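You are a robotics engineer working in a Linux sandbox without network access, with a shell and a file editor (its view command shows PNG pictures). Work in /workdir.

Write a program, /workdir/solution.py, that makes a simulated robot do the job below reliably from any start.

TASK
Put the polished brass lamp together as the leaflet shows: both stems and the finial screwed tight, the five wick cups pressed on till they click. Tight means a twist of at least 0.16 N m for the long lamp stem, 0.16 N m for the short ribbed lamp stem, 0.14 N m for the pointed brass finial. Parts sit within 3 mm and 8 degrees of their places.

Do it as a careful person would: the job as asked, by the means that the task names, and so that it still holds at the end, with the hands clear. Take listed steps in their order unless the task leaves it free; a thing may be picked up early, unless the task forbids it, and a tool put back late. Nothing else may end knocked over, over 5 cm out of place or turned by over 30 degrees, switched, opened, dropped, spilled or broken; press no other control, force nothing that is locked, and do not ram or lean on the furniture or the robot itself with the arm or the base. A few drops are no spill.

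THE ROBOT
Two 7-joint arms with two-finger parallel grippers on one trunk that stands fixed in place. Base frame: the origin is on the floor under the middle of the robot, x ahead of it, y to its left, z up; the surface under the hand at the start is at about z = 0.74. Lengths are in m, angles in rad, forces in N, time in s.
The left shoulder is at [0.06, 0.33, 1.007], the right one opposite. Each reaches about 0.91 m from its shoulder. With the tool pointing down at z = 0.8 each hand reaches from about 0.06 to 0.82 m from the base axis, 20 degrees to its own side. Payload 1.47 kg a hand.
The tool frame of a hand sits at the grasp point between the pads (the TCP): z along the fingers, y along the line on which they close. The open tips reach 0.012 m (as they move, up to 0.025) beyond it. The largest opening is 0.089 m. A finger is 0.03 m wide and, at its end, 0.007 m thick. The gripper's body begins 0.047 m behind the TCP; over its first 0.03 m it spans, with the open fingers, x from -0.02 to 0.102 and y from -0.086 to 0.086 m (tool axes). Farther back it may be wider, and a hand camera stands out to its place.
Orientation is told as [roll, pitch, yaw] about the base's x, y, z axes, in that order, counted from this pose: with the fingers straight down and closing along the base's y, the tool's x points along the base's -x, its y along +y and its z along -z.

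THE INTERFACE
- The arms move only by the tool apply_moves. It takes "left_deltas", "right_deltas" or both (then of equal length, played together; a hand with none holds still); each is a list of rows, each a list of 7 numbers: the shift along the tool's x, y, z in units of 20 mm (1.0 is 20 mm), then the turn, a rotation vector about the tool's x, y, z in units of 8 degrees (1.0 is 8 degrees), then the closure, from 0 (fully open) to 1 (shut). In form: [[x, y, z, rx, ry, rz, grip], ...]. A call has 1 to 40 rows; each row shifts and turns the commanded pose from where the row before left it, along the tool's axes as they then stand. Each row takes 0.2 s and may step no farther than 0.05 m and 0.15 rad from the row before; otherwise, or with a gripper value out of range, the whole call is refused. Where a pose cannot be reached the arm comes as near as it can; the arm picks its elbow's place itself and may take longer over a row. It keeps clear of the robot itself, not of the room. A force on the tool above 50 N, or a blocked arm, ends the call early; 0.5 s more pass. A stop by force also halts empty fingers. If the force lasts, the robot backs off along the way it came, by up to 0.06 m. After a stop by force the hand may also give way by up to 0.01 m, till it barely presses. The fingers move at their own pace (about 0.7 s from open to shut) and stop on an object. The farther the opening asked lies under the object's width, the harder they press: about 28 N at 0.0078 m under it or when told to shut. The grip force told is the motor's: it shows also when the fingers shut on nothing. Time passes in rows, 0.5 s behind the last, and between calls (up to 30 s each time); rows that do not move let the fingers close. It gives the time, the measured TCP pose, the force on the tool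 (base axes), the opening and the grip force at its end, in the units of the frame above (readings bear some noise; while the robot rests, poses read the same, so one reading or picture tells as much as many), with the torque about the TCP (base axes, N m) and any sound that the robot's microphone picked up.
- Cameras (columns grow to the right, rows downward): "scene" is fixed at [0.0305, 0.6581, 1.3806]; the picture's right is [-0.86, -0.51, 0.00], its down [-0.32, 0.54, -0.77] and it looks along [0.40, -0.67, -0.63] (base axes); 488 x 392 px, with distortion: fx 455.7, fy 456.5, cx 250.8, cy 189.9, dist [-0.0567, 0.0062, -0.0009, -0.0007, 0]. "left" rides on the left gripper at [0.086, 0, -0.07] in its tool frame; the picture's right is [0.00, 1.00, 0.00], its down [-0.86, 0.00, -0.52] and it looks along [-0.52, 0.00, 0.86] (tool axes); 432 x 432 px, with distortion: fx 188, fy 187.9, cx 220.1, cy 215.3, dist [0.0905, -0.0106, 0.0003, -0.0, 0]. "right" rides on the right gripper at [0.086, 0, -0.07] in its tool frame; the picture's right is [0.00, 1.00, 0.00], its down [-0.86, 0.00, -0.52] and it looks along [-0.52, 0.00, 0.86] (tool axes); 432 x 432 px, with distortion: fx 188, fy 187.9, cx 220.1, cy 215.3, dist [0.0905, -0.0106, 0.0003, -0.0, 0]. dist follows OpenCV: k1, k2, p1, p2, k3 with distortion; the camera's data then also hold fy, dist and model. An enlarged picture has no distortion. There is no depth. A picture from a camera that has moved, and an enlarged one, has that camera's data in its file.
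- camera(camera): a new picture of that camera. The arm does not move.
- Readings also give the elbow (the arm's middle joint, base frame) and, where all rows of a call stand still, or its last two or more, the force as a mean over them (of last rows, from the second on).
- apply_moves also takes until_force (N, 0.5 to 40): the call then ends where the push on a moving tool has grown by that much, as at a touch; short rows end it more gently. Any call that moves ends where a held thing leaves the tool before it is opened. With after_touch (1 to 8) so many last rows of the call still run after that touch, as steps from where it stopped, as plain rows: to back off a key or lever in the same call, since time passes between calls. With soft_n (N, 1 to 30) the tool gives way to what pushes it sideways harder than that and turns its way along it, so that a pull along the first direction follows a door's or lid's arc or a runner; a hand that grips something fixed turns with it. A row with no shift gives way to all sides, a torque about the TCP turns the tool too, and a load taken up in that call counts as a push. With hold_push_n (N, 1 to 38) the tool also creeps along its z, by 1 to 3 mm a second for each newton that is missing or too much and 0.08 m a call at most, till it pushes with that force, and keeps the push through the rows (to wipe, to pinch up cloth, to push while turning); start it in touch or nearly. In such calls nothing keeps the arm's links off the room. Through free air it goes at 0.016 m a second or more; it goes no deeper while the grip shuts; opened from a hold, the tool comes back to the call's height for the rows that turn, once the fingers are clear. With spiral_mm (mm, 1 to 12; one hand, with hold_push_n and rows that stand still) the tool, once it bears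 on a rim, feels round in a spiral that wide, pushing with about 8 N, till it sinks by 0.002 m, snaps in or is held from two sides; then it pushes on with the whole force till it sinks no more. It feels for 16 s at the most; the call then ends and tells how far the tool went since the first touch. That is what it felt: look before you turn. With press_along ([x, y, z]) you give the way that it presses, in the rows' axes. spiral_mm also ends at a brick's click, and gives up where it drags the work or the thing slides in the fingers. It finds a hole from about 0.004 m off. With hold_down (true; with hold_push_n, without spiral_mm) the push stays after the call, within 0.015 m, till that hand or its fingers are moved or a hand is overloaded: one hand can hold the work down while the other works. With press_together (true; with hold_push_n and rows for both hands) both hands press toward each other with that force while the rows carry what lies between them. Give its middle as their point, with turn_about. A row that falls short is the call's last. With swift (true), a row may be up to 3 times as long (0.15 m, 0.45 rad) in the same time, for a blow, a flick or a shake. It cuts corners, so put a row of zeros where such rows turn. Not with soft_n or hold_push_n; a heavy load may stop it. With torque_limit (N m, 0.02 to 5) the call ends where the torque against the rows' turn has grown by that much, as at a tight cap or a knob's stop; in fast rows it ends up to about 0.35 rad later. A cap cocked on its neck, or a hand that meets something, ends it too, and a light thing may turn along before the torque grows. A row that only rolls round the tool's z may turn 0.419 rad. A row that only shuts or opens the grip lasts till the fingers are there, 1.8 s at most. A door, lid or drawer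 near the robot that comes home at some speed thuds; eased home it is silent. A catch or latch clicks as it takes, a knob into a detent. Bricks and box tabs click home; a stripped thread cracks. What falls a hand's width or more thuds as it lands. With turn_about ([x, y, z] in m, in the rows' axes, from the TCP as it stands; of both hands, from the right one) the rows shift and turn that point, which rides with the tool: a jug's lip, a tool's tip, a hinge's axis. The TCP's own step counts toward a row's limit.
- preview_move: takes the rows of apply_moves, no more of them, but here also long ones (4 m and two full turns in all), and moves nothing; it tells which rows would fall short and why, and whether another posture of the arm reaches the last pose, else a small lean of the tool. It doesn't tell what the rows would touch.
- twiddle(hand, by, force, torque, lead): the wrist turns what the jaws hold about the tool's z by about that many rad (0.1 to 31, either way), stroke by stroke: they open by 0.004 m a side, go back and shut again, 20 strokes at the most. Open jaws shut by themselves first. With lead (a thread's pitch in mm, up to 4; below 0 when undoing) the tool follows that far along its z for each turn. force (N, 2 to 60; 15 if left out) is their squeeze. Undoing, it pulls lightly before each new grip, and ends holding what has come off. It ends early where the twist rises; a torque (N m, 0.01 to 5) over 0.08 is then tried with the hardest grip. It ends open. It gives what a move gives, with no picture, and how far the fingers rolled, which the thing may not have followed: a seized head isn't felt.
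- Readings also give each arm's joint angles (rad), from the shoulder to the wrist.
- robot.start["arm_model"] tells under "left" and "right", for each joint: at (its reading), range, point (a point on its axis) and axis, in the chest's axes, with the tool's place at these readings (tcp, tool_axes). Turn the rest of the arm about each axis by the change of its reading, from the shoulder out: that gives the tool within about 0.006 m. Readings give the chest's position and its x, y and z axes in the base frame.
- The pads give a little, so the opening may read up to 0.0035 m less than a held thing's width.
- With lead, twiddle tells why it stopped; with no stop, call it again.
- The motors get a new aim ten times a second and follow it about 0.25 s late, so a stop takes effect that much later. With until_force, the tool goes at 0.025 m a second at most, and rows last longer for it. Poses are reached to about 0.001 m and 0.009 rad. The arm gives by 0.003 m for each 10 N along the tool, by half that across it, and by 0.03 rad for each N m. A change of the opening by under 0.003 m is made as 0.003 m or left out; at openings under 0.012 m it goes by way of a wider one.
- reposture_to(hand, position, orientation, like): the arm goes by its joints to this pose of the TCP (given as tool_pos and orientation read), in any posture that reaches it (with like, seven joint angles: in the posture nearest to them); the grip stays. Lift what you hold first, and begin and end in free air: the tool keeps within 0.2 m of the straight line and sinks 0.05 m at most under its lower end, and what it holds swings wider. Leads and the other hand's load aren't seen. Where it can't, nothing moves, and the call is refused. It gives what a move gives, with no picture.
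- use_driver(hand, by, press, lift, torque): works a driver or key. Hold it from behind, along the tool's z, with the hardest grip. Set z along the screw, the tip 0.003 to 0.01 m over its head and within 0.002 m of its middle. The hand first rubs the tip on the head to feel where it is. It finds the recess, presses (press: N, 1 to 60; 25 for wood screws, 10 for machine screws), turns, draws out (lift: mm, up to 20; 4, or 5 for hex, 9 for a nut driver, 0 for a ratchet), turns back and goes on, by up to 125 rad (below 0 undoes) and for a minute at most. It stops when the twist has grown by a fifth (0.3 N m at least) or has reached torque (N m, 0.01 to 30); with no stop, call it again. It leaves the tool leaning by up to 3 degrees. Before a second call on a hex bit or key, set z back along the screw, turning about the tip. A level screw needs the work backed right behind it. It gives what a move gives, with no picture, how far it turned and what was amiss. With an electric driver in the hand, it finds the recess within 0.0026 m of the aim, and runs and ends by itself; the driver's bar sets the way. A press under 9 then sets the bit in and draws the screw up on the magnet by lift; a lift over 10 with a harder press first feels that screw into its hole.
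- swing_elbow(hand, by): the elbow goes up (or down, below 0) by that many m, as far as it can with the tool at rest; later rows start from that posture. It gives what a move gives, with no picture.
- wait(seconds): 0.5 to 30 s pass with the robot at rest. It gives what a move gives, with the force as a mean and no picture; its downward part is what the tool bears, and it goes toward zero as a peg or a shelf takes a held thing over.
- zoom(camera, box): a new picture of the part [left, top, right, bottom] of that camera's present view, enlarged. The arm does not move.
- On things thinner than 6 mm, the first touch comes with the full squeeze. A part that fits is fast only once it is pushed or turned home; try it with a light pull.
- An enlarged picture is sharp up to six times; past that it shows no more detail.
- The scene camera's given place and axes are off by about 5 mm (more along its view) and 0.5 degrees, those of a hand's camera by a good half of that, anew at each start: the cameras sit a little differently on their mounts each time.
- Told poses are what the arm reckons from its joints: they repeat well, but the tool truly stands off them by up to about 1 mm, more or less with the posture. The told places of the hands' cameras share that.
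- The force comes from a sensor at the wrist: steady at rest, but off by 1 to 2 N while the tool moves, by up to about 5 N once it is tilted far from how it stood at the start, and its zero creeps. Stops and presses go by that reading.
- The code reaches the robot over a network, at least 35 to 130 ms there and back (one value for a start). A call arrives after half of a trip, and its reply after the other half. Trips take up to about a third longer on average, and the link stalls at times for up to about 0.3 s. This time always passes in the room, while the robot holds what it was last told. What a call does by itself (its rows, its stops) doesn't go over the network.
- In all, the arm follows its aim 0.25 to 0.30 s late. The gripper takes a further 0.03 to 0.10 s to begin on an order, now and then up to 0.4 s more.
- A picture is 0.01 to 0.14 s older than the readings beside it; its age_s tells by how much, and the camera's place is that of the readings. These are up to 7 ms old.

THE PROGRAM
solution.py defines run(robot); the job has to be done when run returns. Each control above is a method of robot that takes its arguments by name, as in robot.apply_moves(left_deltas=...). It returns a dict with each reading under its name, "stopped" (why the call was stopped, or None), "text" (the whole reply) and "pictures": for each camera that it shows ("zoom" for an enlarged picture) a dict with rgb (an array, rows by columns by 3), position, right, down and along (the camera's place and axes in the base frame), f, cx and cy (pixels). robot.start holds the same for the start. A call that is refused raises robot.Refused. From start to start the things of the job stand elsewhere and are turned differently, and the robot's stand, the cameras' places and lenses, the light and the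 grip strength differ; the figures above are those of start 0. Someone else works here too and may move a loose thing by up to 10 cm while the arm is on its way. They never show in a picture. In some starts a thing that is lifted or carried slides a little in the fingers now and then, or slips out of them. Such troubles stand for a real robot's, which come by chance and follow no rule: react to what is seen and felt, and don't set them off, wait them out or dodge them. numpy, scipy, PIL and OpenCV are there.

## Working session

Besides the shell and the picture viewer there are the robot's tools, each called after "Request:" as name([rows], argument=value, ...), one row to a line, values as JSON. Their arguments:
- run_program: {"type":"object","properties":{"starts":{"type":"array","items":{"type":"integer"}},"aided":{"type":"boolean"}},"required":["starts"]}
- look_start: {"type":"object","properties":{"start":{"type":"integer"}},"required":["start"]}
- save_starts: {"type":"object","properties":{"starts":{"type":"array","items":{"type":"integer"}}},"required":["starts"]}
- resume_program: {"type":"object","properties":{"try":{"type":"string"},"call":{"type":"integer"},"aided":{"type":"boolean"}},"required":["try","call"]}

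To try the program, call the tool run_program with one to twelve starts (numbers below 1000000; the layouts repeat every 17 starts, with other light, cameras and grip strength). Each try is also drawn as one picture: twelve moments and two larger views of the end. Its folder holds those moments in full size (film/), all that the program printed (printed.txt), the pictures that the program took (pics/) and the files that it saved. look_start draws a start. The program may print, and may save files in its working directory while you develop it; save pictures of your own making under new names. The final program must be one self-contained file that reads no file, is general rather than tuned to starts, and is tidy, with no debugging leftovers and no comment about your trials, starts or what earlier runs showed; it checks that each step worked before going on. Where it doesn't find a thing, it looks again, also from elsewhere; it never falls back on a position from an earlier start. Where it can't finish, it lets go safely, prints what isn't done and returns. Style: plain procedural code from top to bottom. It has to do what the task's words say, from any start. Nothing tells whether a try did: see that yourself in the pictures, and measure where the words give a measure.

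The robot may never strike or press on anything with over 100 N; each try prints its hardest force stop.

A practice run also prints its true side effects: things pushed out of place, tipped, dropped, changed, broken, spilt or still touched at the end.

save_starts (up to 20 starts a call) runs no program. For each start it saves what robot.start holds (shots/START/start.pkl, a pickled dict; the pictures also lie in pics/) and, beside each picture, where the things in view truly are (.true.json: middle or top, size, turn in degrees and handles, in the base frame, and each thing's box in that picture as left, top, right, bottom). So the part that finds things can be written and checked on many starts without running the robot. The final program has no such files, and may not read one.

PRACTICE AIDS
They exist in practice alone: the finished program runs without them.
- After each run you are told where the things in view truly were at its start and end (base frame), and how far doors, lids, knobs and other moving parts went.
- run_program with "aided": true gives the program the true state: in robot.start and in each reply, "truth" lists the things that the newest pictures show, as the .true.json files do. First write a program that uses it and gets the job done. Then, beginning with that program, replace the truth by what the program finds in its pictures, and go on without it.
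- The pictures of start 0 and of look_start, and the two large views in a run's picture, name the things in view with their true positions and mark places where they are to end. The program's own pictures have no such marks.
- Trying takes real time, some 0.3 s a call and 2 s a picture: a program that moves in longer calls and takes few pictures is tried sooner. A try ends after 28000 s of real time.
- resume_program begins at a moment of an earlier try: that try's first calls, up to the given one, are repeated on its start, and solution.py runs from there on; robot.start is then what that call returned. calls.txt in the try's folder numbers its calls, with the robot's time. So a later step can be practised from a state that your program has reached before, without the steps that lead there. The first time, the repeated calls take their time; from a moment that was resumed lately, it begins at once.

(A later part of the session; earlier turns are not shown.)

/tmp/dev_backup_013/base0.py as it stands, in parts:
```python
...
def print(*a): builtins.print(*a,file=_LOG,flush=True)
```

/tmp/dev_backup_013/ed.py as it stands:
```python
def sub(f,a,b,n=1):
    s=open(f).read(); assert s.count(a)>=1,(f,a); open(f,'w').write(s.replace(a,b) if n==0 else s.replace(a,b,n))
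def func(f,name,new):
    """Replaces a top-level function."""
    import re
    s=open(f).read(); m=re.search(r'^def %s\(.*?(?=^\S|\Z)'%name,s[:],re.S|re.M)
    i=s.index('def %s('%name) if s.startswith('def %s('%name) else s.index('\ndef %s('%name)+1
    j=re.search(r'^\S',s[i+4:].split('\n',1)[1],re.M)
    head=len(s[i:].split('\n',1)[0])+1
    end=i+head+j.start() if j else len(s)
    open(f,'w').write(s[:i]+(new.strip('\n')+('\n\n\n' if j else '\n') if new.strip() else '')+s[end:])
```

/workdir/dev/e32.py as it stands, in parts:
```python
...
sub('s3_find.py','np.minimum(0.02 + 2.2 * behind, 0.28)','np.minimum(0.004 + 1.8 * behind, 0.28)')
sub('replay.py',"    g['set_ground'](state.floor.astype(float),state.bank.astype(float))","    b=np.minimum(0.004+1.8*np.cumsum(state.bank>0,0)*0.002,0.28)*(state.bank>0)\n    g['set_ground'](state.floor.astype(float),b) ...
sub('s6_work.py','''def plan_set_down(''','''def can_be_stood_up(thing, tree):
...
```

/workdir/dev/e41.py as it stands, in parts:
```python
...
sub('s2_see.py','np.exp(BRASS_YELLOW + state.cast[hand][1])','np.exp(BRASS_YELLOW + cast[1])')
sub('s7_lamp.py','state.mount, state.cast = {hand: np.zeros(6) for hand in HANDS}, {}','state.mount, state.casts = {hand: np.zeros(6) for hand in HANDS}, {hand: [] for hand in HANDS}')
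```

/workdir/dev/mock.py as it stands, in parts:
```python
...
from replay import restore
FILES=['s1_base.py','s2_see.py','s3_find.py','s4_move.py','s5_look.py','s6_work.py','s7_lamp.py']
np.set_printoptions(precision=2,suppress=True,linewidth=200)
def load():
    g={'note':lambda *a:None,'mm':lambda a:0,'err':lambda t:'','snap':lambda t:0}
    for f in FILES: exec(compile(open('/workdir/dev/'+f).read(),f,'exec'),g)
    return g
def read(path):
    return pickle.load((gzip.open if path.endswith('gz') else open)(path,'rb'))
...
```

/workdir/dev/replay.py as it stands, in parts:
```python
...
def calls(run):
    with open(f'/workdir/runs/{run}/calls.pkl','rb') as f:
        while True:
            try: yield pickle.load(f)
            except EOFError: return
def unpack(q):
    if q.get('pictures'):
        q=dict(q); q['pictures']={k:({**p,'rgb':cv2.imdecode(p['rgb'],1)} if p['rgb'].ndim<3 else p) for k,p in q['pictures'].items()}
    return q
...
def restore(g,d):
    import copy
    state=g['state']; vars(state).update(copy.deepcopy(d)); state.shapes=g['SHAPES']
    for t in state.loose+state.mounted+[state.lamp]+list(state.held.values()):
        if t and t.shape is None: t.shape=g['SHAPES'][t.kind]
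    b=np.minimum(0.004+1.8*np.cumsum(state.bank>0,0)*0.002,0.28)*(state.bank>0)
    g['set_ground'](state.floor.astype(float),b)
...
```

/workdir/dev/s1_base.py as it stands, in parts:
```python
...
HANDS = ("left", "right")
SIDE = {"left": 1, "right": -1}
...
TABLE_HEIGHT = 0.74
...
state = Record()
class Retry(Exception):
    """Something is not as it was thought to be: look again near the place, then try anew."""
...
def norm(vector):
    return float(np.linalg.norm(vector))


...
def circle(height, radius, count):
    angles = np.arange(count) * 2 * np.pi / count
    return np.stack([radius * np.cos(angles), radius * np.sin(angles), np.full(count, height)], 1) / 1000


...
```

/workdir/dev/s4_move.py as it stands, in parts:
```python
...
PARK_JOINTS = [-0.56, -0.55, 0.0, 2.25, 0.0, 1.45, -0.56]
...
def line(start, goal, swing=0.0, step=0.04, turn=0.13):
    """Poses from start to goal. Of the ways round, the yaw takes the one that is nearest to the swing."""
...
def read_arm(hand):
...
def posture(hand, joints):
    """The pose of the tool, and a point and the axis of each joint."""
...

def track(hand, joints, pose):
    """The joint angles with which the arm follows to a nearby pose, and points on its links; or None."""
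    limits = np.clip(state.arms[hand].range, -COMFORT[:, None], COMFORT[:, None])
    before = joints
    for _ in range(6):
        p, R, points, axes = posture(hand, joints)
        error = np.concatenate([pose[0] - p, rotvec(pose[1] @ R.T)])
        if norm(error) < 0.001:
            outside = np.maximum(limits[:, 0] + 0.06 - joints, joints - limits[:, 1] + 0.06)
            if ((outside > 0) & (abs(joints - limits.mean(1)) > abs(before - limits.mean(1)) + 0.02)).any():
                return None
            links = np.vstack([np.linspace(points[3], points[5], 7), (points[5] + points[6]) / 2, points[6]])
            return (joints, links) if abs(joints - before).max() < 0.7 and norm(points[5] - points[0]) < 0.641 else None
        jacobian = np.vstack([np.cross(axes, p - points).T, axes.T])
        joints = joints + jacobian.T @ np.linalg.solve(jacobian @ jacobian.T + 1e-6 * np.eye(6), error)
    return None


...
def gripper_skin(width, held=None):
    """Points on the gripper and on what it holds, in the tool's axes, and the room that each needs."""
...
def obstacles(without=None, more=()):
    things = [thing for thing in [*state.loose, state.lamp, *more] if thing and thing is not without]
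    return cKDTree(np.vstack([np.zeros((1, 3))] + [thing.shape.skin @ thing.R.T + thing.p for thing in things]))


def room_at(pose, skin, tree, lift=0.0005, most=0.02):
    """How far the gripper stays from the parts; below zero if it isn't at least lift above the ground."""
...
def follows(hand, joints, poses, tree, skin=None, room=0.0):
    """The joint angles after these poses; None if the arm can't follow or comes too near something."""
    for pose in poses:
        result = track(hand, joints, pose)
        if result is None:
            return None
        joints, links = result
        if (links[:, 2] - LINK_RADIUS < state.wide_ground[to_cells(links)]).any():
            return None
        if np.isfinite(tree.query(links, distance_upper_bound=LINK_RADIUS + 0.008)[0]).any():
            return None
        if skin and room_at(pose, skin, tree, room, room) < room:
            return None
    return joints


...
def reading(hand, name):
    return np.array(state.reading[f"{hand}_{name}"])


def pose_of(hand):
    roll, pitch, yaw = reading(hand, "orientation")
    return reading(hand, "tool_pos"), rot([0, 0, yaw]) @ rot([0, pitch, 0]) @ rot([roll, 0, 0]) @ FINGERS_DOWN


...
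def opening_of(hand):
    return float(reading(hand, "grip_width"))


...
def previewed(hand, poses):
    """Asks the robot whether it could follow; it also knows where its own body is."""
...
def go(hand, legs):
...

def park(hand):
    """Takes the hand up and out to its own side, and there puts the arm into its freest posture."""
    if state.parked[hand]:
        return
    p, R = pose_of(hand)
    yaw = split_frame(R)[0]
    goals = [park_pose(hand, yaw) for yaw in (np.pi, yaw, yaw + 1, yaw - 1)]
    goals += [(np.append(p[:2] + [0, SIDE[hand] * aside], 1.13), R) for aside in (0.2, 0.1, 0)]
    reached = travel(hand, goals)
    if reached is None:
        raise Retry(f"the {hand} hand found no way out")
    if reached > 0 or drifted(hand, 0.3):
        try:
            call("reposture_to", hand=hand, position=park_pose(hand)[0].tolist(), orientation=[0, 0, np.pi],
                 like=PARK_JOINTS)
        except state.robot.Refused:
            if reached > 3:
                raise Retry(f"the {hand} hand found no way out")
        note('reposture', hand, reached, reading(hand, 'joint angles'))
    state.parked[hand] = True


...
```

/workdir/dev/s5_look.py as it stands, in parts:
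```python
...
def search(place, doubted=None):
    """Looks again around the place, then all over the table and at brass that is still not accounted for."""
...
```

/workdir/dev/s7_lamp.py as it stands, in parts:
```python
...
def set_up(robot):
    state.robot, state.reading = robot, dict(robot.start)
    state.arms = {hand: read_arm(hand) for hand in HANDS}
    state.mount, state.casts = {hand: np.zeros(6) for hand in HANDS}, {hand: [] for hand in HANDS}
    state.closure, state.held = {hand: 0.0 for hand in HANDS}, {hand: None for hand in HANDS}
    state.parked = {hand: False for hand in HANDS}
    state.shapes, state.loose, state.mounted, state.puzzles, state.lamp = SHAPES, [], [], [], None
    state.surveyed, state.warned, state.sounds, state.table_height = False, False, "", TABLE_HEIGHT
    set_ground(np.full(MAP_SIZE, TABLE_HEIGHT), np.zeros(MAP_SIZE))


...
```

```bash
cd /workdir/dev; cat > e43.py <<'E'
from ed import *
sub('s4_move.py','''    """The joint angles after these poses; None if the arm can't follow or comes too near something."""
    for pose in poses:
        result = track(hand, joints, pose)
        if result is None:
            return None
        joints, links = result
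''','''    """The joint angles after these poses; None if the arm can't follow or comes too near something."""
    other_arm = state.arms[HANDS[hand == "left"]].parked
    apart = min(0.205, other_arm.query(links_of(posture(hand, joints)[2]))[0].min() - 0.004)
    for pose in poses:
        result = track(hand, joints, pose)
        if result is None:
            return None
        joints, links = result
        if other_arm.query(links)[0].min() < apart:
            return None
''')
sub('s4_move.py','''            links = np.vstack([np.linspace(points[3], points[5], 7), (points[5] + points[6]) / 2, points[6]])
            return (joints, links) if abs(joints - before).max() < 0.7 and norm(points[5] - points[0]) < 0.641 else None
''','''            smooth = abs(joints - before).max() < 0.7 and norm(points[5] - points[0]) < 0.641
            return (joints, links_of(points)) if smooth else None
''')
sub('s4_move.py','''def track(hand, joints, pose):''','''def links_of(points):
    """Points along the forearm and the wrist."""
    return np.vstack([np.linspace(points[3], points[5], 7), (points[5] + points[6]) / 2, points[6]])


def parked_links(hand):
    tcp, _, points, _ = posture(hand, np.array(PARK_JOINTS))
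    corners = [np.append(points[0, :2], TABLE_HEIGHT), points[0], points[3], points[5], tcp]
    return cKDTree(np.vstack([np.linspace(a, b, 12) for a, b in zip(corners, corners[1:])]))


def track(hand, joints, pose):''')
sub('s7_lamp.py','''    state.arms = {hand: read_arm(hand) for hand in HANDS}
''','''    state.arms = {hand: read_arm(hand) for hand in HANDS}
    for hand in HANDS:
        state.arms[hand].parked = parked_links(hand)
''')
sub('s4_move.py','''def park(hand):
''','''def sidestep(hand):
    """Makes a short, straight move out of a tight corner. Tells whether there was one to make."""
    start, joints = pose_of(hand), reading(hand, "joint angles")
    skin, tree = gripper_skin(opening_of(hand), state.held[hand]), obstacles()
    room = min(0.01, room_at(start, skin, tree, -1) - 0.002)
    for step in ((0, 9, 4), (6, 6, 6), (0, 9, 0), (9, 0, 6), (0, 0, 8), (-6, 0, 6), (0, -8, 4), (-6, 6, 0)):
        poses = line(start, (start[0] + np.array(step) * [0.01, SIDE[hand] * 0.01, 0.01], start[1]), step=0.02)
        if follows(hand, joints, poses[1:], tree, skin, max(room, 0.002)) is not None and previewed(hand, poses):
            go(hand, [(poses[-1], 0.0)])
            return True
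    return False


def park(hand, sidesteps=3):
''')
sub('s4_move.py','''    if reached is None:
        raise Retry(f"the {hand} hand found no way out")
    if reached > 0''','''    if reached is None:
        if sidesteps and sidestep(hand):
            return park(hand, sidesteps - 1)
        raise Retry(f"the {hand} hand found no way out")
    if reached > 0''')
sub('replay.py','''    b=np.minimum(''','''    for h in state.arms: state.arms[h].parked=g['parked_links'](h)
    if 'cast' in d: state.casts={h:[d['cast'][h]] for h in d['cast']}
    b=np.minimum(''')
E
python3 e43.py; cat > c8.py <<'E'
import re,glob,numpy as np
rows=[]
for f in sorted(glob.glob('/workdir/runs/01[4-9]_*/dev.txt')):
    L=open(f).read().split('\n'); kind=''; slant=False
    for i,l in enumerate(L):
        if ' PICK ' in l: kind=l.split()[3]; slant=' s ' in l
        if ' load ' in l and ' load ' in L[i+1] and l.split()[0]==L[i+1].split()[0] and 'ERR' in l:
            r=[]
            for x in (l,L[i+1]):
                m=re.search(r'load \[(.*?)\] ax \[(.*?)\] m (\S+) (\S+) abs (\S+) ERR\[(.*?)\] t(\d+)/(\d+) was ERR\[(.*?)\]',x)
                v=lambda s:np.array(s.split(),float)
                r.append(dict(d=v(m[1]),ax=v(m[2]),m=float(m[3]),seen=float(m[4]),ab=float(m[5]),e=v(m[6]),t=int(m[7]),tt=int(m[8]),was=v(m[9])))
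            rows.append((f.split('/')[3][2:].replace('_start','/'),l.split()[0],kind,slant,*r))
print(len(rows))
for run,c,kind,slant,a,b in rows:
    off=np.array([0,0,{'cup':0,'ring':0}.get(kind,0)])
    n=lambda e:np.linalg.norm(e[2:] if kind in('ring','bowl') else e)
    if max(n(a['was']),n(a['e']))>2.6 or a['m']<0.7 or a['seen']<0.026:
        print(run,c,kind,'S'*slant,'was',a['was'],'| F',a['e'],a['m'],a['seen'],a['ab'],'| L',b['e'],b['m'],b['seen'],b['ab'],'t',a['t'],b['t'],a['tt'])
E
python3 c8.py | tr -s ' ' | cut -c1-190 | head -90
```

```text
376
4/21 199/191 short S was [-0.2 -0.2 2.7] | F [-1.6 0.3 3.4] 0.929 0.039 0.0 | L [-1.1 0.1 1.8] 0.966 0.042 0.0 t 1 0 1
4/21 238/218 cup was [ 1.2 0.2 -1.1] | F [ 1. 0.2 -1.6] 0.889 0.024 0.001 | L [-0.6 -0.2 -0. ] 0.889 0.024 0.002 t 0 1 0
4/21 287/248 finial S was [ 1.3 -0.9 -1.2] | F [ 1.3 -0.9 -0.8] 0.452 0.021 0.059 | L [ 3.8 -2.3 -9.5] 0.216 0.016 0.239 t 90 110 90
4/21 294/253 finial S was [ 1.5 1.4 -1.1] | F [ 0.5 0.3 -0.7] 0.65 0.039 0.041 | L [ 3.3 3.3 -11.5] 0.87 0.06 0.002 t 0 4 0
4/21 331/281 dish was [ 2.5 0.3 -0.1] | F [2.5 0.4 0.7] 1.0 0.11 0.002 | L [2.5 0.3 1.2] 0.974 0.111 0.005 t 0 1 0
4/21 376/313 bead was [ 0.8 -0. -0.6] | F [ 0.8 0. -1. ] 0.938 0.022 0.017 | L [ 4.8 -0.9 -4. ] 0.955 0.032 0.016 t 0 3 0
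4/22 216/217 finial S was [-0.3 0.6 -0.9] | F [-0.5 0. 0.6] 0.364 0.012 0.144 | L [ 9. 7.7 -6. ] 0.389 0.021 0.091 t 90 93 90
4/22 227/222 finial S was [-0.4 0.7 0.3] | F [ 1.1 -1.1 1. ] 0.478 0.016 0.034 | L [-2.1 2.1 -9.9] 0.667 0.03 0.004 t 1 4 1
4/22 298/278 dish was [-4.7 -0.6 0. ] | F [-3.1 -0.3 -1.5] 0.871 0.092 0.0 | L [-0.7 -0.6 -0.4] 1.0 0.094 0.0 t 0 0 0
4/22 340/310 bead was [-0.1 0.2 -0.6] | F [-0. 0.2 -0.6] 0.818 0.014 0.042 | L [-1.1 -0.9 -2.1] 0.625 0.008 0.038 t 0 4 0
4/23 165/180 short S was [ 2.5 0.5 -0.6] | F [2.7 0.6 0.1] 0.889 0.048 0.005 | L [ 1.5 0.6 -1.2] 0.73 0.04 0.003 t 91 90 93
4/23 175/187 short S was [-1. 0.7 1.9] | F [-2.1 1.1 2.4] 0.972 0.052 0.0 | L [-1.9 1. 1.5] 0.949 0.056 0.0 t 0 1 1
4/23 287/274 finial S was [-0.9 -0. -1.8] | F [-0.9 0. -3. ] 0.971 0.05 0.0 | L [-1. 0.1 -3.1] 1.0 0.051 0.0 t 121 122 116
4/23 300/280 finial S was [-0.6 0.5 -3.3] | F [-0.6 0.4 -3.4] 0.971 0.05 0.0 | L [-0.6 0.4 -3.5] 0.971 0.05 0.0 t 118 118 112
4/23 354/333 finial S was [-1.7 -0.9 -3.5] | F [-1.8 -1. -1. ] 0.583 0.032 0.024 | L [-2.3 -1.1 -3. ] 0.861 0.046 0.002 t 117 94 90
4/23 359/338 finial S was [ 1.5 -3.4 -1.3] | F [ 1.4 -3.2 -1.1] 0.889 0.048 0.021 | L [ 0.9 -1.8 -0.5] 0.886 0.046 0.023 t 117 116 113
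4/23 391/363 finial S was [-0.4 0.3 1. ] | F [-0.2 0.1 1.3] 0.682 0.045 0.032 | L [ 0.5 -1.6 -1.4] 0.911 0.062 0.003 t 116 92 90
4/23 417/395 finial S was [-0.4 0.1 1. ] | F [-0.4 -0.1 0.9] 0.674 0.044 0.053 | L [ 0.1 -1.6 -1.9] 0.977 0.063 0.019 t 117 93 91
4/23 439/418 finial S was [0.2 0.9 1.9] | F [0.3 0.8 2.2] 0.476 0.03 0.055 | L [0.4 0.6 0.6] 0.902 0.056 0.023 t 116 90 90
4/23 465/447 finial S was [-0.4 0.7 1.2] | F [-0.3 0.4 1. ] 0.636 0.042 0.042 | L [ 0.2 -1.2 -1.7] 0.93 0.06 0.015 t 116 92 90
4/23 532/525 finial S was [-0.7 0.8 0.4] | F [-0.5 0.6 1.6] 0.69 0.044 0.032 | L [ 0.1 -1.1 -1.3] 0.952 0.06 0.0 t 116 94 91
4/23 556/553 finial S was [0.2 0.5 2.1] | F [0.2 0.3 1.4] 0.683 0.042 0.031 | L [ 0.6 -0.9 -1.5] 0.978 0.066 0.0 t 115 92 90
4/23 577/575 finial S was [-0. 1.4 0.7] | F [0.1 1.1 1.3] 0.674 0.044 0.033 | L [ 0.8 -0.8 -1.5] 0.93 0.06 0.001 t 116 92 90
4/23 579/579 finial S was [0.2 0.6 1.5] | F [0.2 0.4 1.4] 0.69 0.044 0.03 | L [ 0.8 -1.3 -1.6] 0.977 0.063 0.0 t 116 93 91
4/24 288/253 short S was [-0.1 -2. 1.3] | F [-0.7 -3.5 1.8] 1.0 0.039 0.001 | L [-0.3 -2.7 -0. ] 1.0 0.039 0.001 t 1 0 0
4/24 316/277 finial S was [ 0.4 -2.1 -1.6] | F [ 0.6 -2.3 -1.5] 0.269 0.01 0.082 | L [ 3.5 -12.9 -6.8] 0.536 0.022 0.049 t 87 90 90
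4/24 322/282 finial S was [-0.1 -1. -1.4] | F [-1.8 -2.6 -0.5] 0.593 0.024 0.032 | L [-0.1 -1.1 -7.5] 0.69 0.03 0.005 t 0 3 1
4/24 354/306 cup S was [-1. -2.6 -3.1] | F [-1.1 -3. -0.6] 1.0 0.052 0.0 | L [-1. -1.8 -2.3] 1.0 0.054 0.0 t 68 62 68
4/24 359/311 cup S was [-1. -2.3 0.5] | F [-1.4 -1.4 1.1] 0.545 0.018 0.0 | L [-1.4 -1.9 -1.2] 1.0 0.02 0.0 t 0 3 2
4/24 431/366 bead was [ 0.1 0.1 -1.3] | F [ 0.2 0.2 -0.3] 0.867 0.02 0.002 | L [-1.4 1.9 -2.3] 1.0 0.021 0.002 t 0 2 0
4/24 468/397 long was [ 0.6 -1.7 -1.5] | F [ 0.6 -1.6 -2.6] 0.867 0.039 0.0 | L [ 0.6 -1.4 -3.1] 0.862 0.038 0.0 t 0 1 0
4/24 694/559 short was [ 1.1 -0.7 -2.1] | F [ 1. -0.7 -2.5] 0.0 0.0 0.0 | L [ 1.6 -0.6 -6.2] 1.0 0.003 0.0 t 0 1 0
4/24 848/660 cup was [-0.1 -0.1 -1.1] | F [-0.1 -0. -2. ] 1.0 0.012 0.001 | L [-1.1 -1. -6.2] 0.769 0.015 0.001 t 0 5 0
4/24 917/710 cup was [ 0.7 -1.2 0.7] | F [ 0.7 -1.2 0.4] 1.0 0.012 0.0 | L [ 0.7 -1.2 -0.3] 0.7 0.01 0.0 t 0 2 0
4/24 981/758 cup was [ 1.6 -0.9 -0.8] | F [ 1.5 -0.9 -1.5] 0.625 0.008 0.0 | L [ 1.9 0.3 -5.2] 0.545 0.009 0.001 t 0 2 1
4/24 994/765 cup was [ 2.1 -1.1 -2.4] | F [ 2. -1. -3.8] 0.889 0.012 0.0 | L [ 3.1 -1. -7.3] 0.636 0.01 0.001 t 0 1 0
4/24 997/769 cup was [ 2.1 -1.1 -2.4] | F [ 2. -1. -3.9] 1.0 0.012 0.0 | L [ 3.3 -0.9 -7.8] 0.7 0.01 0.0 t 0 1 0
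4/24 1061/815 cup was [ 1.1 -0.5 -2. ] | F [ 1.1 -0.7 -1.8] 1.0 0.016 0.0 | L [ 0.7 -2.5 -0.7] 0.857 0.018 0.001 t 0 5 0
4/24 1119/858 cup was [ 0.6 -1.4 -2. ] | F [ 0.4 -1.3 -5. ] 0.6 0.005 0.0 | L [ 0.3 -1.4 -5.9] 0.636 0.01 0.0 t 0 7 0
4/24 1227/934 finial was [ 0.5 -0.8 -2.1] | F [ 0.5 -0.8 -2.1] 0.842 0.024 0.007 | L [ 3. -0.6 -5.4] 0.778 0.021 0.004 t 0 1 0
4/25 173/186 long S was [ 2.3 2.4 71.7] | F [ 1.1 3.8 64.6] 0.371 0.039 0.225 | L [-2.4 6.7 56.4] 0.583 0.074 0.172 t 93 101 78
4/25 287/286 short S was [-0.8 2.1 0.4] | F [-1.1 2.6 1.6] 0.931 0.04 0.003 | L [-1.1 2.1 1.1] 0.964 0.04 0.003 t 93 93 93
4/25 319/321 short S was [0.7 2.1 0.1] | F [1. 2.4 1. ] 1.0 0.042 0.003 | L [0.9 1.6 0.7] 1.0 0.044 0.002 t 92 93 94
4/25 327/326 short S was [0.5 0.9 3.2] | F [1. 1.9 3.5] 0.963 0.039 0.004 | L [0.7 1. 1.4] 1.0 0.04 0.004 t 0 1 1
4/25 375/360 cup S was [-0.2 -0.9 0.2] | F [-0. -0.8 0.6] 0.583 0.042 0.02 | L [ 1.6 0.6 -1.3] 0.675 0.04 0.012 t 67 68 69
4/25 442/412 finial S was [ 1. -1.5 -0.9] | F [ 0.4 -0.8 1. ] 0.6 0.022 0.023 | L [ 2.4 -4. 0.4] 0.727 0.024 0.012 t 90 87 90
4/25 475/441 dish was [ 0.3 -0.5 3.7] | F [ 0.3 -0.3 0.2] 0.99 0.153 0.0 | L [ 0.2 -0.1 -0. ] 1.0 0.154 0.0 t 0 0 0
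4/25 514/474 bead was [-0.2 -1. -0.5] | F [-0.2 -1. -1. ] 0.778 0.01 0.015 | L [-0.7 -1.5 -1.8] 0.778 0.01 0.013 t 0 1 0
4/25 773/682 short was [ 0. -0.6 -0.8] | F [-0. -0.6 -1.2] 0.867 0.02 0.0 | L [ 1.7 0. -2.8] 0.842 0.024 0.0 t 0 2 0
4/25 907/775 cup was [-0.6 0. -0.8] | F [-0.6 -0.1 -1.1] 0.917 0.016 0.0 | L [-2.6 1. -5.3] 0.643 0.014 0.001 t 0 2 0
4/25 960/819 cup was [-0.9 -0.7 -0.1] | F [-0.8 -0.6 -1.6] 0.909 0.015 0.0 | L [ 0.2 0.3 -0.5] 0.786 0.016 0.0 t 0 4 0
4/25 1011/861 cup was [ 0.4 -0.2 -0.4] | F [ 0.4 -0.2 -1. ] 0.7 0.01 0.0 | L [ 0.8 1.8 -6.6] 0.733 0.016 0.0 t 0 3 0
4/25 1063/905 cup was [ 0.6 -1. -0.8] | F [ 0.5 -0.9 -1.9] 1.0 0.005 0.0 | L [ 0.6 -0.8 -5.1] 0.833 0.008 0.0 t 0 9 1
4/25 1070/912 cup was [ 0.6 -0.3 -1. ] | F [ 0.6 -0.2 -1.7] 0.7 0.01 0.001 | L [ 2.9 -0. -7.6] 0.688 0.016 0.0 t 0 4 1
4/25 1072/916 cup was [ 0.6 -0.3 -0.9] | F [ 0.6 -0.2 -1.5] 0.9 0.014 0.0 | L [ 3.1 -0.1 -7. ] 0.8 0.018 0.0 t 0 2 1
4/25 1129/958 cup was [ 0.6 -0.6 -0.5] | F [ 0.5 -0.5 -3.1] 0.667 0.009 0.001 | L [ 1.1 -1.6 -4.4] 1.0 0.012 0.0 t 0 8 4
4/25 1141/965 cup was [ 0.2 0.5 -0.9] | F [ 0.1 0.5 -2. ] 0.75 0.009 0.0 | L [ 0.2 1.5 -3.5] 0.75 0.009 0.0 t 0 8 4
4/25 1166/976 cup was [-0.1 0.4 -2.2] | F [-0.2 0.4 -2. ] 0.6 0.005 0.0 | L [-0.2 1.2 -7. ] 0.889 0.012 0.0 t 0 6 5
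4/25 1193/989 cup was [ 0. 0.5 -2. ] | F [ 0. 0.4 -0.7] 0.833 0.008 0.0 | L [ 0.2 1.4 -5.5] 1.0 0.01 0.0 t 0 3 2
4/25 1219/1001 cup was [ 0.7 0.9 -2.4] | F [ 0.7 0.9 -0.9] 0.857 0.009 0.0 | L [ 0.8 1.9 -8.6] 0.636 0.01 0.001 t 0 3 3
4/25 1243/1009 cup was [-0. 0.3 -2.4] | F [ 0. 0.3 -0.9] 0.75 0.005 0.0 | L [ 1.2 2.1 -2.8] 1.0 0.006 0.0 t 1 3 3
4/25 1246/1013 cup was [-0.4 0. -2.3] | F [-0.3 0. -0.5] 0.875 0.01 0.0 | L [ 0.3 1.4 -1.8] 0.9 0.014 0.0 t 1 8 6
4/25 1248/1017 cup was [-0.3 0.5 -2.4] | F [-0.3 0.6 0.2] 1.0 0.01 0.0 | L [ 0.1 2.3 -7. ] 0.875 0.01 0.0 t 1 1 5
4/25 1250/1021 cup was [ 0.1 0.1 -2.8] | F [ 0.1 0.1 -0.2] 0.778 0.01 0.0 | L [-1.7 -3.7 3.7] 0.462 0.009 0.008 t 1 1 6
4/25 1252/1025 cup was [ 0.5 -0.3 -2.8] | F [ 0.6 -0.3 -0. ] 0.75 0.009 0.0 | L [-2.3 -3.3 3.1] 0.538 0.01 0.008 t 1 1 5
4/25 1254/1029 cup was [-0.2 -0.1 -3.1] | F [-0.2 -0.1 -0.4] 0.778 0.01 0.0 | L [-1.9 -2.7 3.2] 0.625 0.008 0.009 t 1 2 5
4/25 1256/1033 cup was [-0.1 -0.3 -3. ] | F [-0.1 -0.2 -0.2] 0.571 0.006 0.0 | L [-1.8 -2.8 3.3] 0.625 0.008 0.007 t 1 1 5
4/26 263/250 finial S was [ 2.3 -1.3 -1.2] | F [ 2.4 -1.5 -1. ] 0.455 0.022 0.058 | L [ 5.5 -3.3 -0.5] 0.643 0.027 0.061 t 88 93 91
4/26 270/256 finial S was [-0.6 0.4 -2.5] | F [-1. -0.5 -2.3] 0.588 0.03 0.05 | L [-0.8 -0.5 -7.4] 0.833 0.038 0.014 t 2 6 2
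4/26 346/318 bead was [ 0.5 1.1 -0.8] | F [ 0.6 1.3 -0.9] 0.8 0.018 0.005 | L [-1.2 4.6 -4.5] 0.842 0.024 0.0 t 0 8 0
4/27 361/365 bead was [-0.2 0.2 0.1] | F [-0.2 0.4 -0.4] 0.929 0.02 0.012 | L [-2.3 0.6 -2.7] 1.0 0.015 0.011 t 0 4 0
4/27 395/396 long was [ 0.9 -1. -0.4] | F [ 1.1 -0.9 -0.9] 0.812 0.02 0.0 | L [ 1.5 -1.8 -4.9] 0.812 0.02 0.0 t 0 1 0
4/28 393/349 short S was [ 0.5 -2.1 -1.2] | F [ 0.5 -2.7 -0.2] 1.0 0.038 0.001 | L [ 0.5 -3. 0. ] 1.0 0.042 0.001 t 93 93 93
4/28 403/355 short S was [-0.6 -1.1 1.5] | F [-1.1 -2.5 2.2] 1.0 0.039 0.0 | L [-0.8 -2. 0.7] 1.0 0.04 0.0 t 1 0 1
4/28 443/383 finial S was [ 0.8 -0.5 -0.5] | F [ 1.3 -0.5 -0.7] 0.5 0.028 0.074 | L [ 5.3 -0.5 -0.9] 0.759 0.033 0.042 t 86 81 91
4/28 517/443 bead was [ 0.3 -0.2 -0.3] | F [ 0.4 -0.1 -0.4] 0.765 0.02 0.041 | L [-1.2 0.8 -2.3] 0.765 0.02 0.035 t 0 3 0
4/29 227/218 long S was [ 1.5 -0.1 -0.3] | F [ 1.4 -0.1 -0.6] 0.623 0.057 0.088 | L [ 2.6 -0.3 -2.9] 0.549 0.058 0.069 t 91 88 91
4/29 270/252 short S was [ 0.6 -0.9 -0.8] | F [ 0.6 -0.9 -0.8] 0.0 0.0 0.012 | L [ 1.3 -1.3 -6.4] 1.0 0.012 0.0 t 93 92 93
4/29 276/257 short S was [-0.1 0.1 1.9] | F [-1.1 0.2 2.5] 1.0 0.03 0.0 | L [-0.8 0.2 1.5] 1.0 0.032 0.0 t 0 0 0
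4/29 495/482 finial S was [ 1.1 -0.2 2.5] | F [ 1.1 -0.1 1.8] 1.0 0.044 0.126 | L [-0.5 -0.9 -0.3] 0.97 0.048 0.124 t 90 92 91
4/29 942/861 short was [-0. 1.1 -1.1] | F [ 0.1 1.2 -3.6] 0.2 0.005 0.06 | L [ 0.9 -0.8 -5.3] 0.4 0.006 0.057 t 1 2 1
4/29 1108/988 cup was [ 0.2 -0.4 -1.7] | F [ 0.2 -0.4 -1.4] 1.0 0.015 0.0 | L [ 1.1 -1.4 -4.1] 0.455 0.015 0.001 t 0 7 0
4/29 1163/1035 cup was [-0. -0.1 -1. ] | F [-0.1 -0. -0.7] 0.923 0.018 0.0 | L [ 2.2 0.1 -4. ] 1.0 0.018 0.0 t 0 1 0
4/29 1219/1080 cup was [ 0.1 -0.1 -1.4] | F [ 0. -0.1 -1. ] 0.778 0.01 0.0 | L [-0.1 -0.3 -1.3] 0.8 0.012 0.001 t 0 3 0
4/29 1274/1122 cup was [ 0.3 -0.3 -1.3] | F [ 0.4 -0.3 -1.4] 0.9 0.014 0.0 | L [-1.3 -1.3 -5.7] 0.667 0.015 0.001 t 0 5 0
4/29 1357/1197 cup was [-0. 0. -0.9] | F [-0. 0. -1.2] 0.8 0.012 0.0 | L [-1.4 1.4 -4.4] 0.909 0.015 0.0 t 0 1 0
4/29 1467/1294 finial S was [ 1. -0.3 -0.5] | F [ 1.1 -0.3 0.2] 0.593 0.024 0.072 | L [-9. -5.6 -5.5] 0.741 0.03 0.039 t 91 91 90
4/29 1481/1300 finial S was [1.2 0.2 0.7] | F [-1.3 0.1 1.4] 0.615 0.024 0.015 | L [ 2. 0.1 -6.8] 0.774 0.036 0.0 t 1 2 1
4/29 1520/1330 finial was [-0. -0.3 -1. ] | F [-0. -0.3 -1.1] 0.889 0.024 0.024 | L [ 3.3 0.1 -6.6] 0.632 0.018 0.008 t 1 1 1
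```

```bash
cd /workdir/dev; grep -h -A3 "PICK.*finial.* s " ../runs/015_start{31,33,42,45}/dev.txt | cut -c1-140 | head -40; grep -n "finial" ../runs/015_start45/dev.txt | cut -c1-120 | tail -12
```

```text
293/259 PICK right finial [0.334 -0.289 0.753] t 1.49 s 1.14 1 d 0.009 0.003
303/265 close [0.3 -0.1 -0] ax 0.004 m 1 0.11 abs 0 ERR[-0.6 0.2 -0.6] t85/85
311/271 gripped 26.8  [0.1 0.1 0.3] [0.3 0.8 0.5]
311/272 absence 0.017 ERR[-0.5 0.2 -0.6] t85/85
--
287/260 PICK right finial [0.366 -0.292 0.764] t 1.58 s 0.979 1 d 0.009 0.006
299/266 close [-0.5 3.2 -0.3] ax 0.025 m 0.729 0.076 abs 0.017 ERR[-0.5 3 -1] t89/90
307/270 gripped 26.9  [0.2 -0.4 -0.6] [1.1 -0.3 -0.4]
307/271 absence 0.176 ERR[-1.1 2.1 -2] t89/90
--
319/292 PICK right finial [0.369 -0.291 0.764] t 1.58 s 0.982 1 d 0.009 0.006
332/298 close [-0.7 3.1 -0.3] ax 0.021 m 0.727 0.072 abs 0.018 ERR[-1 3.5 -2.3] t90/90
341/304 gripped 26.4  [0.1 -0.1 -0.8] [-0.6 -1.7 1.5]
341/305 absence 0.157 ERR[-0.9 3.5 -1.3] t90/90
--
353/326 PICK right finial [0.369 -0.291 0.763] t 1.59 s 1.15 1 d 0.009 0.006
366/332 close [0 1.7 -0.2] ax 0.008 m 0.815 0.099 abs 0.008 ERR[-0.1 2 -1.7] t91/90
373/336 gripped 26.4  [-0 -0.4 -0.4] [2.7 -0.4 1.5]
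373/337 absence 0.101 ERR[-0.8 1.2 -1.7] t91/90
--
360/306 PICK left finial [0.38 -0.354 0.753] t 1.58 s 0.983 1 d 0.009 0.006
381/315 close [0 -0.3 -0.1] ax 0.009 m 0.797 0.076 abs 0.007 ERR[0.4 -0.4 -0.4] t90/90
389/320 gripped 0  [-0.3 -0.2 -0] [-0.6 0 0.4]
392/322 RETRY the fingers missed the finial
--
418/347 PICK left finial [0.306 -0.354 0.752] t 1.56 s 1.12 1 d 0.009 0.006
432/353 close [1 -2.3 -0] ax 0.011 m 0.919 0.102 abs 0 ERR[0.8 -1.8 -2.5] t90/90
441/360 gripped 26.8  [-0.3 -0.1 -0.4] [-0.6 -0.2 0.2]
441/361 absence 0.048 ERR[0.7 -1.9 -1.5] t90/90
--
425/382 PICK left finial [0.462 -0.317 0.752] t 1.56 s 0.956 1 d 0.009 0.006
440/389 close [0.6 1 -0.1] ax 0.025 m 0.806 0.081 abs 0.002 ERR[0.8 1 -1.8] t91/90
450/396 gripped 26.2  [0.2 -0.3 -0.3] [-0.2 0.4 0.8]
450/397 absence 0.009 ERR[0.8 0.6 -0.8] t91/90
6:144/167 stock ((dish, [0.538 0.305 0.761], 0, True, 0.959), (bead, [0.286 0.182 0.761], 0, True, 0.99), (bead, [0.269 
74:425/382 PICK left finial [0.462 -0.317 0.752] t 1.56 s 0.956 1 d 0.009 0.006
249:1306/1018 PICK left finial [0.408 0.307 0.779] t 0
259:1357/1050 PUT finial False
266:1385/1061 PUT finial False
273:1416/1076 PUT finial False
```

```bash
cd /workdir/dev; cat > va.py <<'E'
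"""viewat(run, call): the view of a logged zoom, with the state of the last snapshot before it."""
from mock import *
from replay import *
import glob
NAMES={'wide drip dish':'dish','brass bead':'bead','five-armed lamp ring':'ring','five-lipped oil bowl':'bowl','long lamp stem':'long','short ribbed lamp stem':'short','small wick cup':'cup','pointed brass finial':'finial','brass lamp foot':'foot'}
def viewsat(g,run,want):
    out={}; last=None
    snaps=sorted(glob.glob(f'/workdir/runs/{run}/snap_*.gz'))
    restore(g,read([s for s in snaps if int(s.split('snap_')[1][:4])<=min(want)][-1]))
    truth=None
    for i,(n,k,q) in enumerate(calls(run)):
        if 'left_tool_pos' in q: last=q
        truth=q.get('truth') or truth
        if i in want:
            pic=unpack(q)['pictures']['zoom']; h=k['camera']
            v=g['make_view'](h,pic,last[h+'_grip_width']); v.rgb=pic['rgb']; v.truth=truth; v.reading=last; out[i]=v
        if i>=max(want): return out
def overlay(g,v,things,size=380,margin=12):
    px=g['project'](v,g['corners_of'](things[0]))[0]; c=(px.min(0)+px.max(0))/2; half=np.ptp(px,axis=0).max()/2+margin
    s=size/(2*half); M=np.array([[s,0,size/2-s*c[0]],[0,s,size/2-s*c[1]]])
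    im=cv2.warpAffine(np.ascontiguousarray(v.rgb[...,::-1]),M,(size,size),flags=cv2.INTER_CUBIC)
    im=np.uint8(255*(im/255.)**0.75)
    for t,col in zip(things,[(255,255,0),(0,255,0),(255,0,255)]):
        for p in g['rim_of'](v,t,0.0)[1]: cv2.circle(im,tuple(int(x) for x in M@[*p,1]),1,col,-1)
    return im
def sheet(ims,n=4):
    ims=ims+[np.zeros_like(ims[0])]*(-len(ims)%n); cv2.imwrite('/tmp/m.png',np.vstack([np.hstack(ims[i:i+n]) for i in range(0,len(ims),n)]))
def true_thing(g,v,kind,near=None):
    ts=[t for t in v.truth if NAMES.get(t['name'])==kind]
    t=min(ts,key=lambda t:np.linalg.norm(np.array(t['centre'])-(near if near is not None else v.place)))
    return t
E
cat > c9.py <<'E'
from va import *
g=load(); ims=[]; data=[]
for run,cs in (('015_start31',[265,272]),('015_start33',[266,271,332,337]),('015_start42',[315]),('015_start42',[353,361]),('015_start45',[389,397])):
    vs=viewsat(g,run,cs)
    for c,v in vs.items():
        t=true_thing(g,v,'finial'); best=None
        for a in np.arange(16)*np.pi/8:
            R=g['rot']([0,0,a])@g['rot']([0,np.radians(t['tilt']),0]); th=g['new_thing']('finial',np.array(t['centre'])-0.028*R[:,2],R)
            f=g['fit'](th,[v],[0.003,0.003,0.0003,0.015,0.015,0.3],0.0002)
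            if best is None or f.seen>best.seen: best=f
        print(run,c,t,(g['middle_of'](best)-t['centre'])*1e3,round(best.match,2))
        ims.append(overlay(g,v,[best]))
sheet(ims)
E
python3 c9.py | cut -c1-220
```

```text
015_start31 265 {'name': 'pointed brass finial', 'centre': [0.335, -0.289, 0.754], 'size': [0.027, 0.027, 0.056], 'yaw': -91.0, 'tilt': 85, 'foot_top_z': [0.739, 0.77]} [-0.69  0.78 -0.03] 0.96
015_start31 272 {'name': 'pointed brass finial', 'centre': [0.335, -0.289, 0.754], 'size': [0.027, 0.027, 0.056], 'yaw': -92.0, 'tilt': 85, 'foot_top_z': [0.739, 0.77]} [2.85 2.4  0.03] 0.73
015_start33 266 {'name': 'pointed brass finial', 'centre': [0.366, -0.292, 0.765], 'size': [0.027, 0.027, 0.056], 'yaw': 126.0, 'tilt': 90, 'foot_top_z': [0.752, 0.779]} [ 0.06  1.41 -0.17] 0.78
015_start33 271 {'name': 'pointed brass finial', 'centre': [0.367, -0.291, 0.766], 'size': [0.027, 0.027, 0.056], 'yaw': 28.0, 'tilt': 90, 'foot_top_z': [0.752, 0.779]} [ 0.32 -1.97 -0.24] 0.28
015_start33 332 {'name': 'pointed brass finial', 'centre': [0.369, -0.291, 0.765], 'size': [0.027, 0.027, 0.056], 'yaw': 21.0, 'tilt': 90, 'foot_top_z': [0.749, 0.781]} [ 0.55  0.41 -0.1 ] 0.78
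015_start33 337 {'name': 'pointed brass finial', 'centre': [0.37, -0.29, 0.765], 'size': [0.027, 0.027, 0.056], 'yaw': 21.0, 'tilt': 90, 'foot_top_z': [0.749, 0.781]} [-1.31  5.03  0.02] 0.41
015_start42 315 {'name': 'pointed brass finial', 'centre': [0.38, -0.354, 0.753], 'size': [0.027, 0.027, 0.056], 'yaw': -58.0, 'tilt': 90, 'foot_top_z': [0.74, 0.767]} [ 0.06 -0.01 -0.05] 0.82
015_start42 353 {'name': 'pointed brass finial', 'centre': [0.306, -0.354, 0.754], 'size': [0.027, 0.027, 0.056], 'yaw': 34.0, 'tilt': 90, 'foot_top_z': [0.736, 0.772]} [-0.87  0.6  -0.1 ] 0.92
015_start42 361 {'name': 'pointed brass finial', 'centre': [0.306, -0.354, 0.753], 'size': [0.027, 0.027, 0.056], 'yaw': 33.0, 'tilt': 90, 'foot_top_z': [0.735, 0.772]} [ 1.21 -3.98  0.08] 0.51
015_start45 389 {'name': 'pointed brass finial', 'centre': [0.462, -0.317, 0.754], 'size': [0.027, 0.027, 0.056], 'yaw': 91.0, 'tilt': 90, 'foot_top_z': [0.737, 0.77]} [-1.63  0.77 -0.14] 0.84
015_start45 397 {'name': 'pointed brass finial', 'centre': [0.462, -0.317, 0.753], 'size': [0.027, 0.027, 0.056], 'yaw': 92.0, 'tilt': 90, 'foot_top_z': [0.737, 0.77]} [ 0.45  2.2  -0.27] 0.36
```

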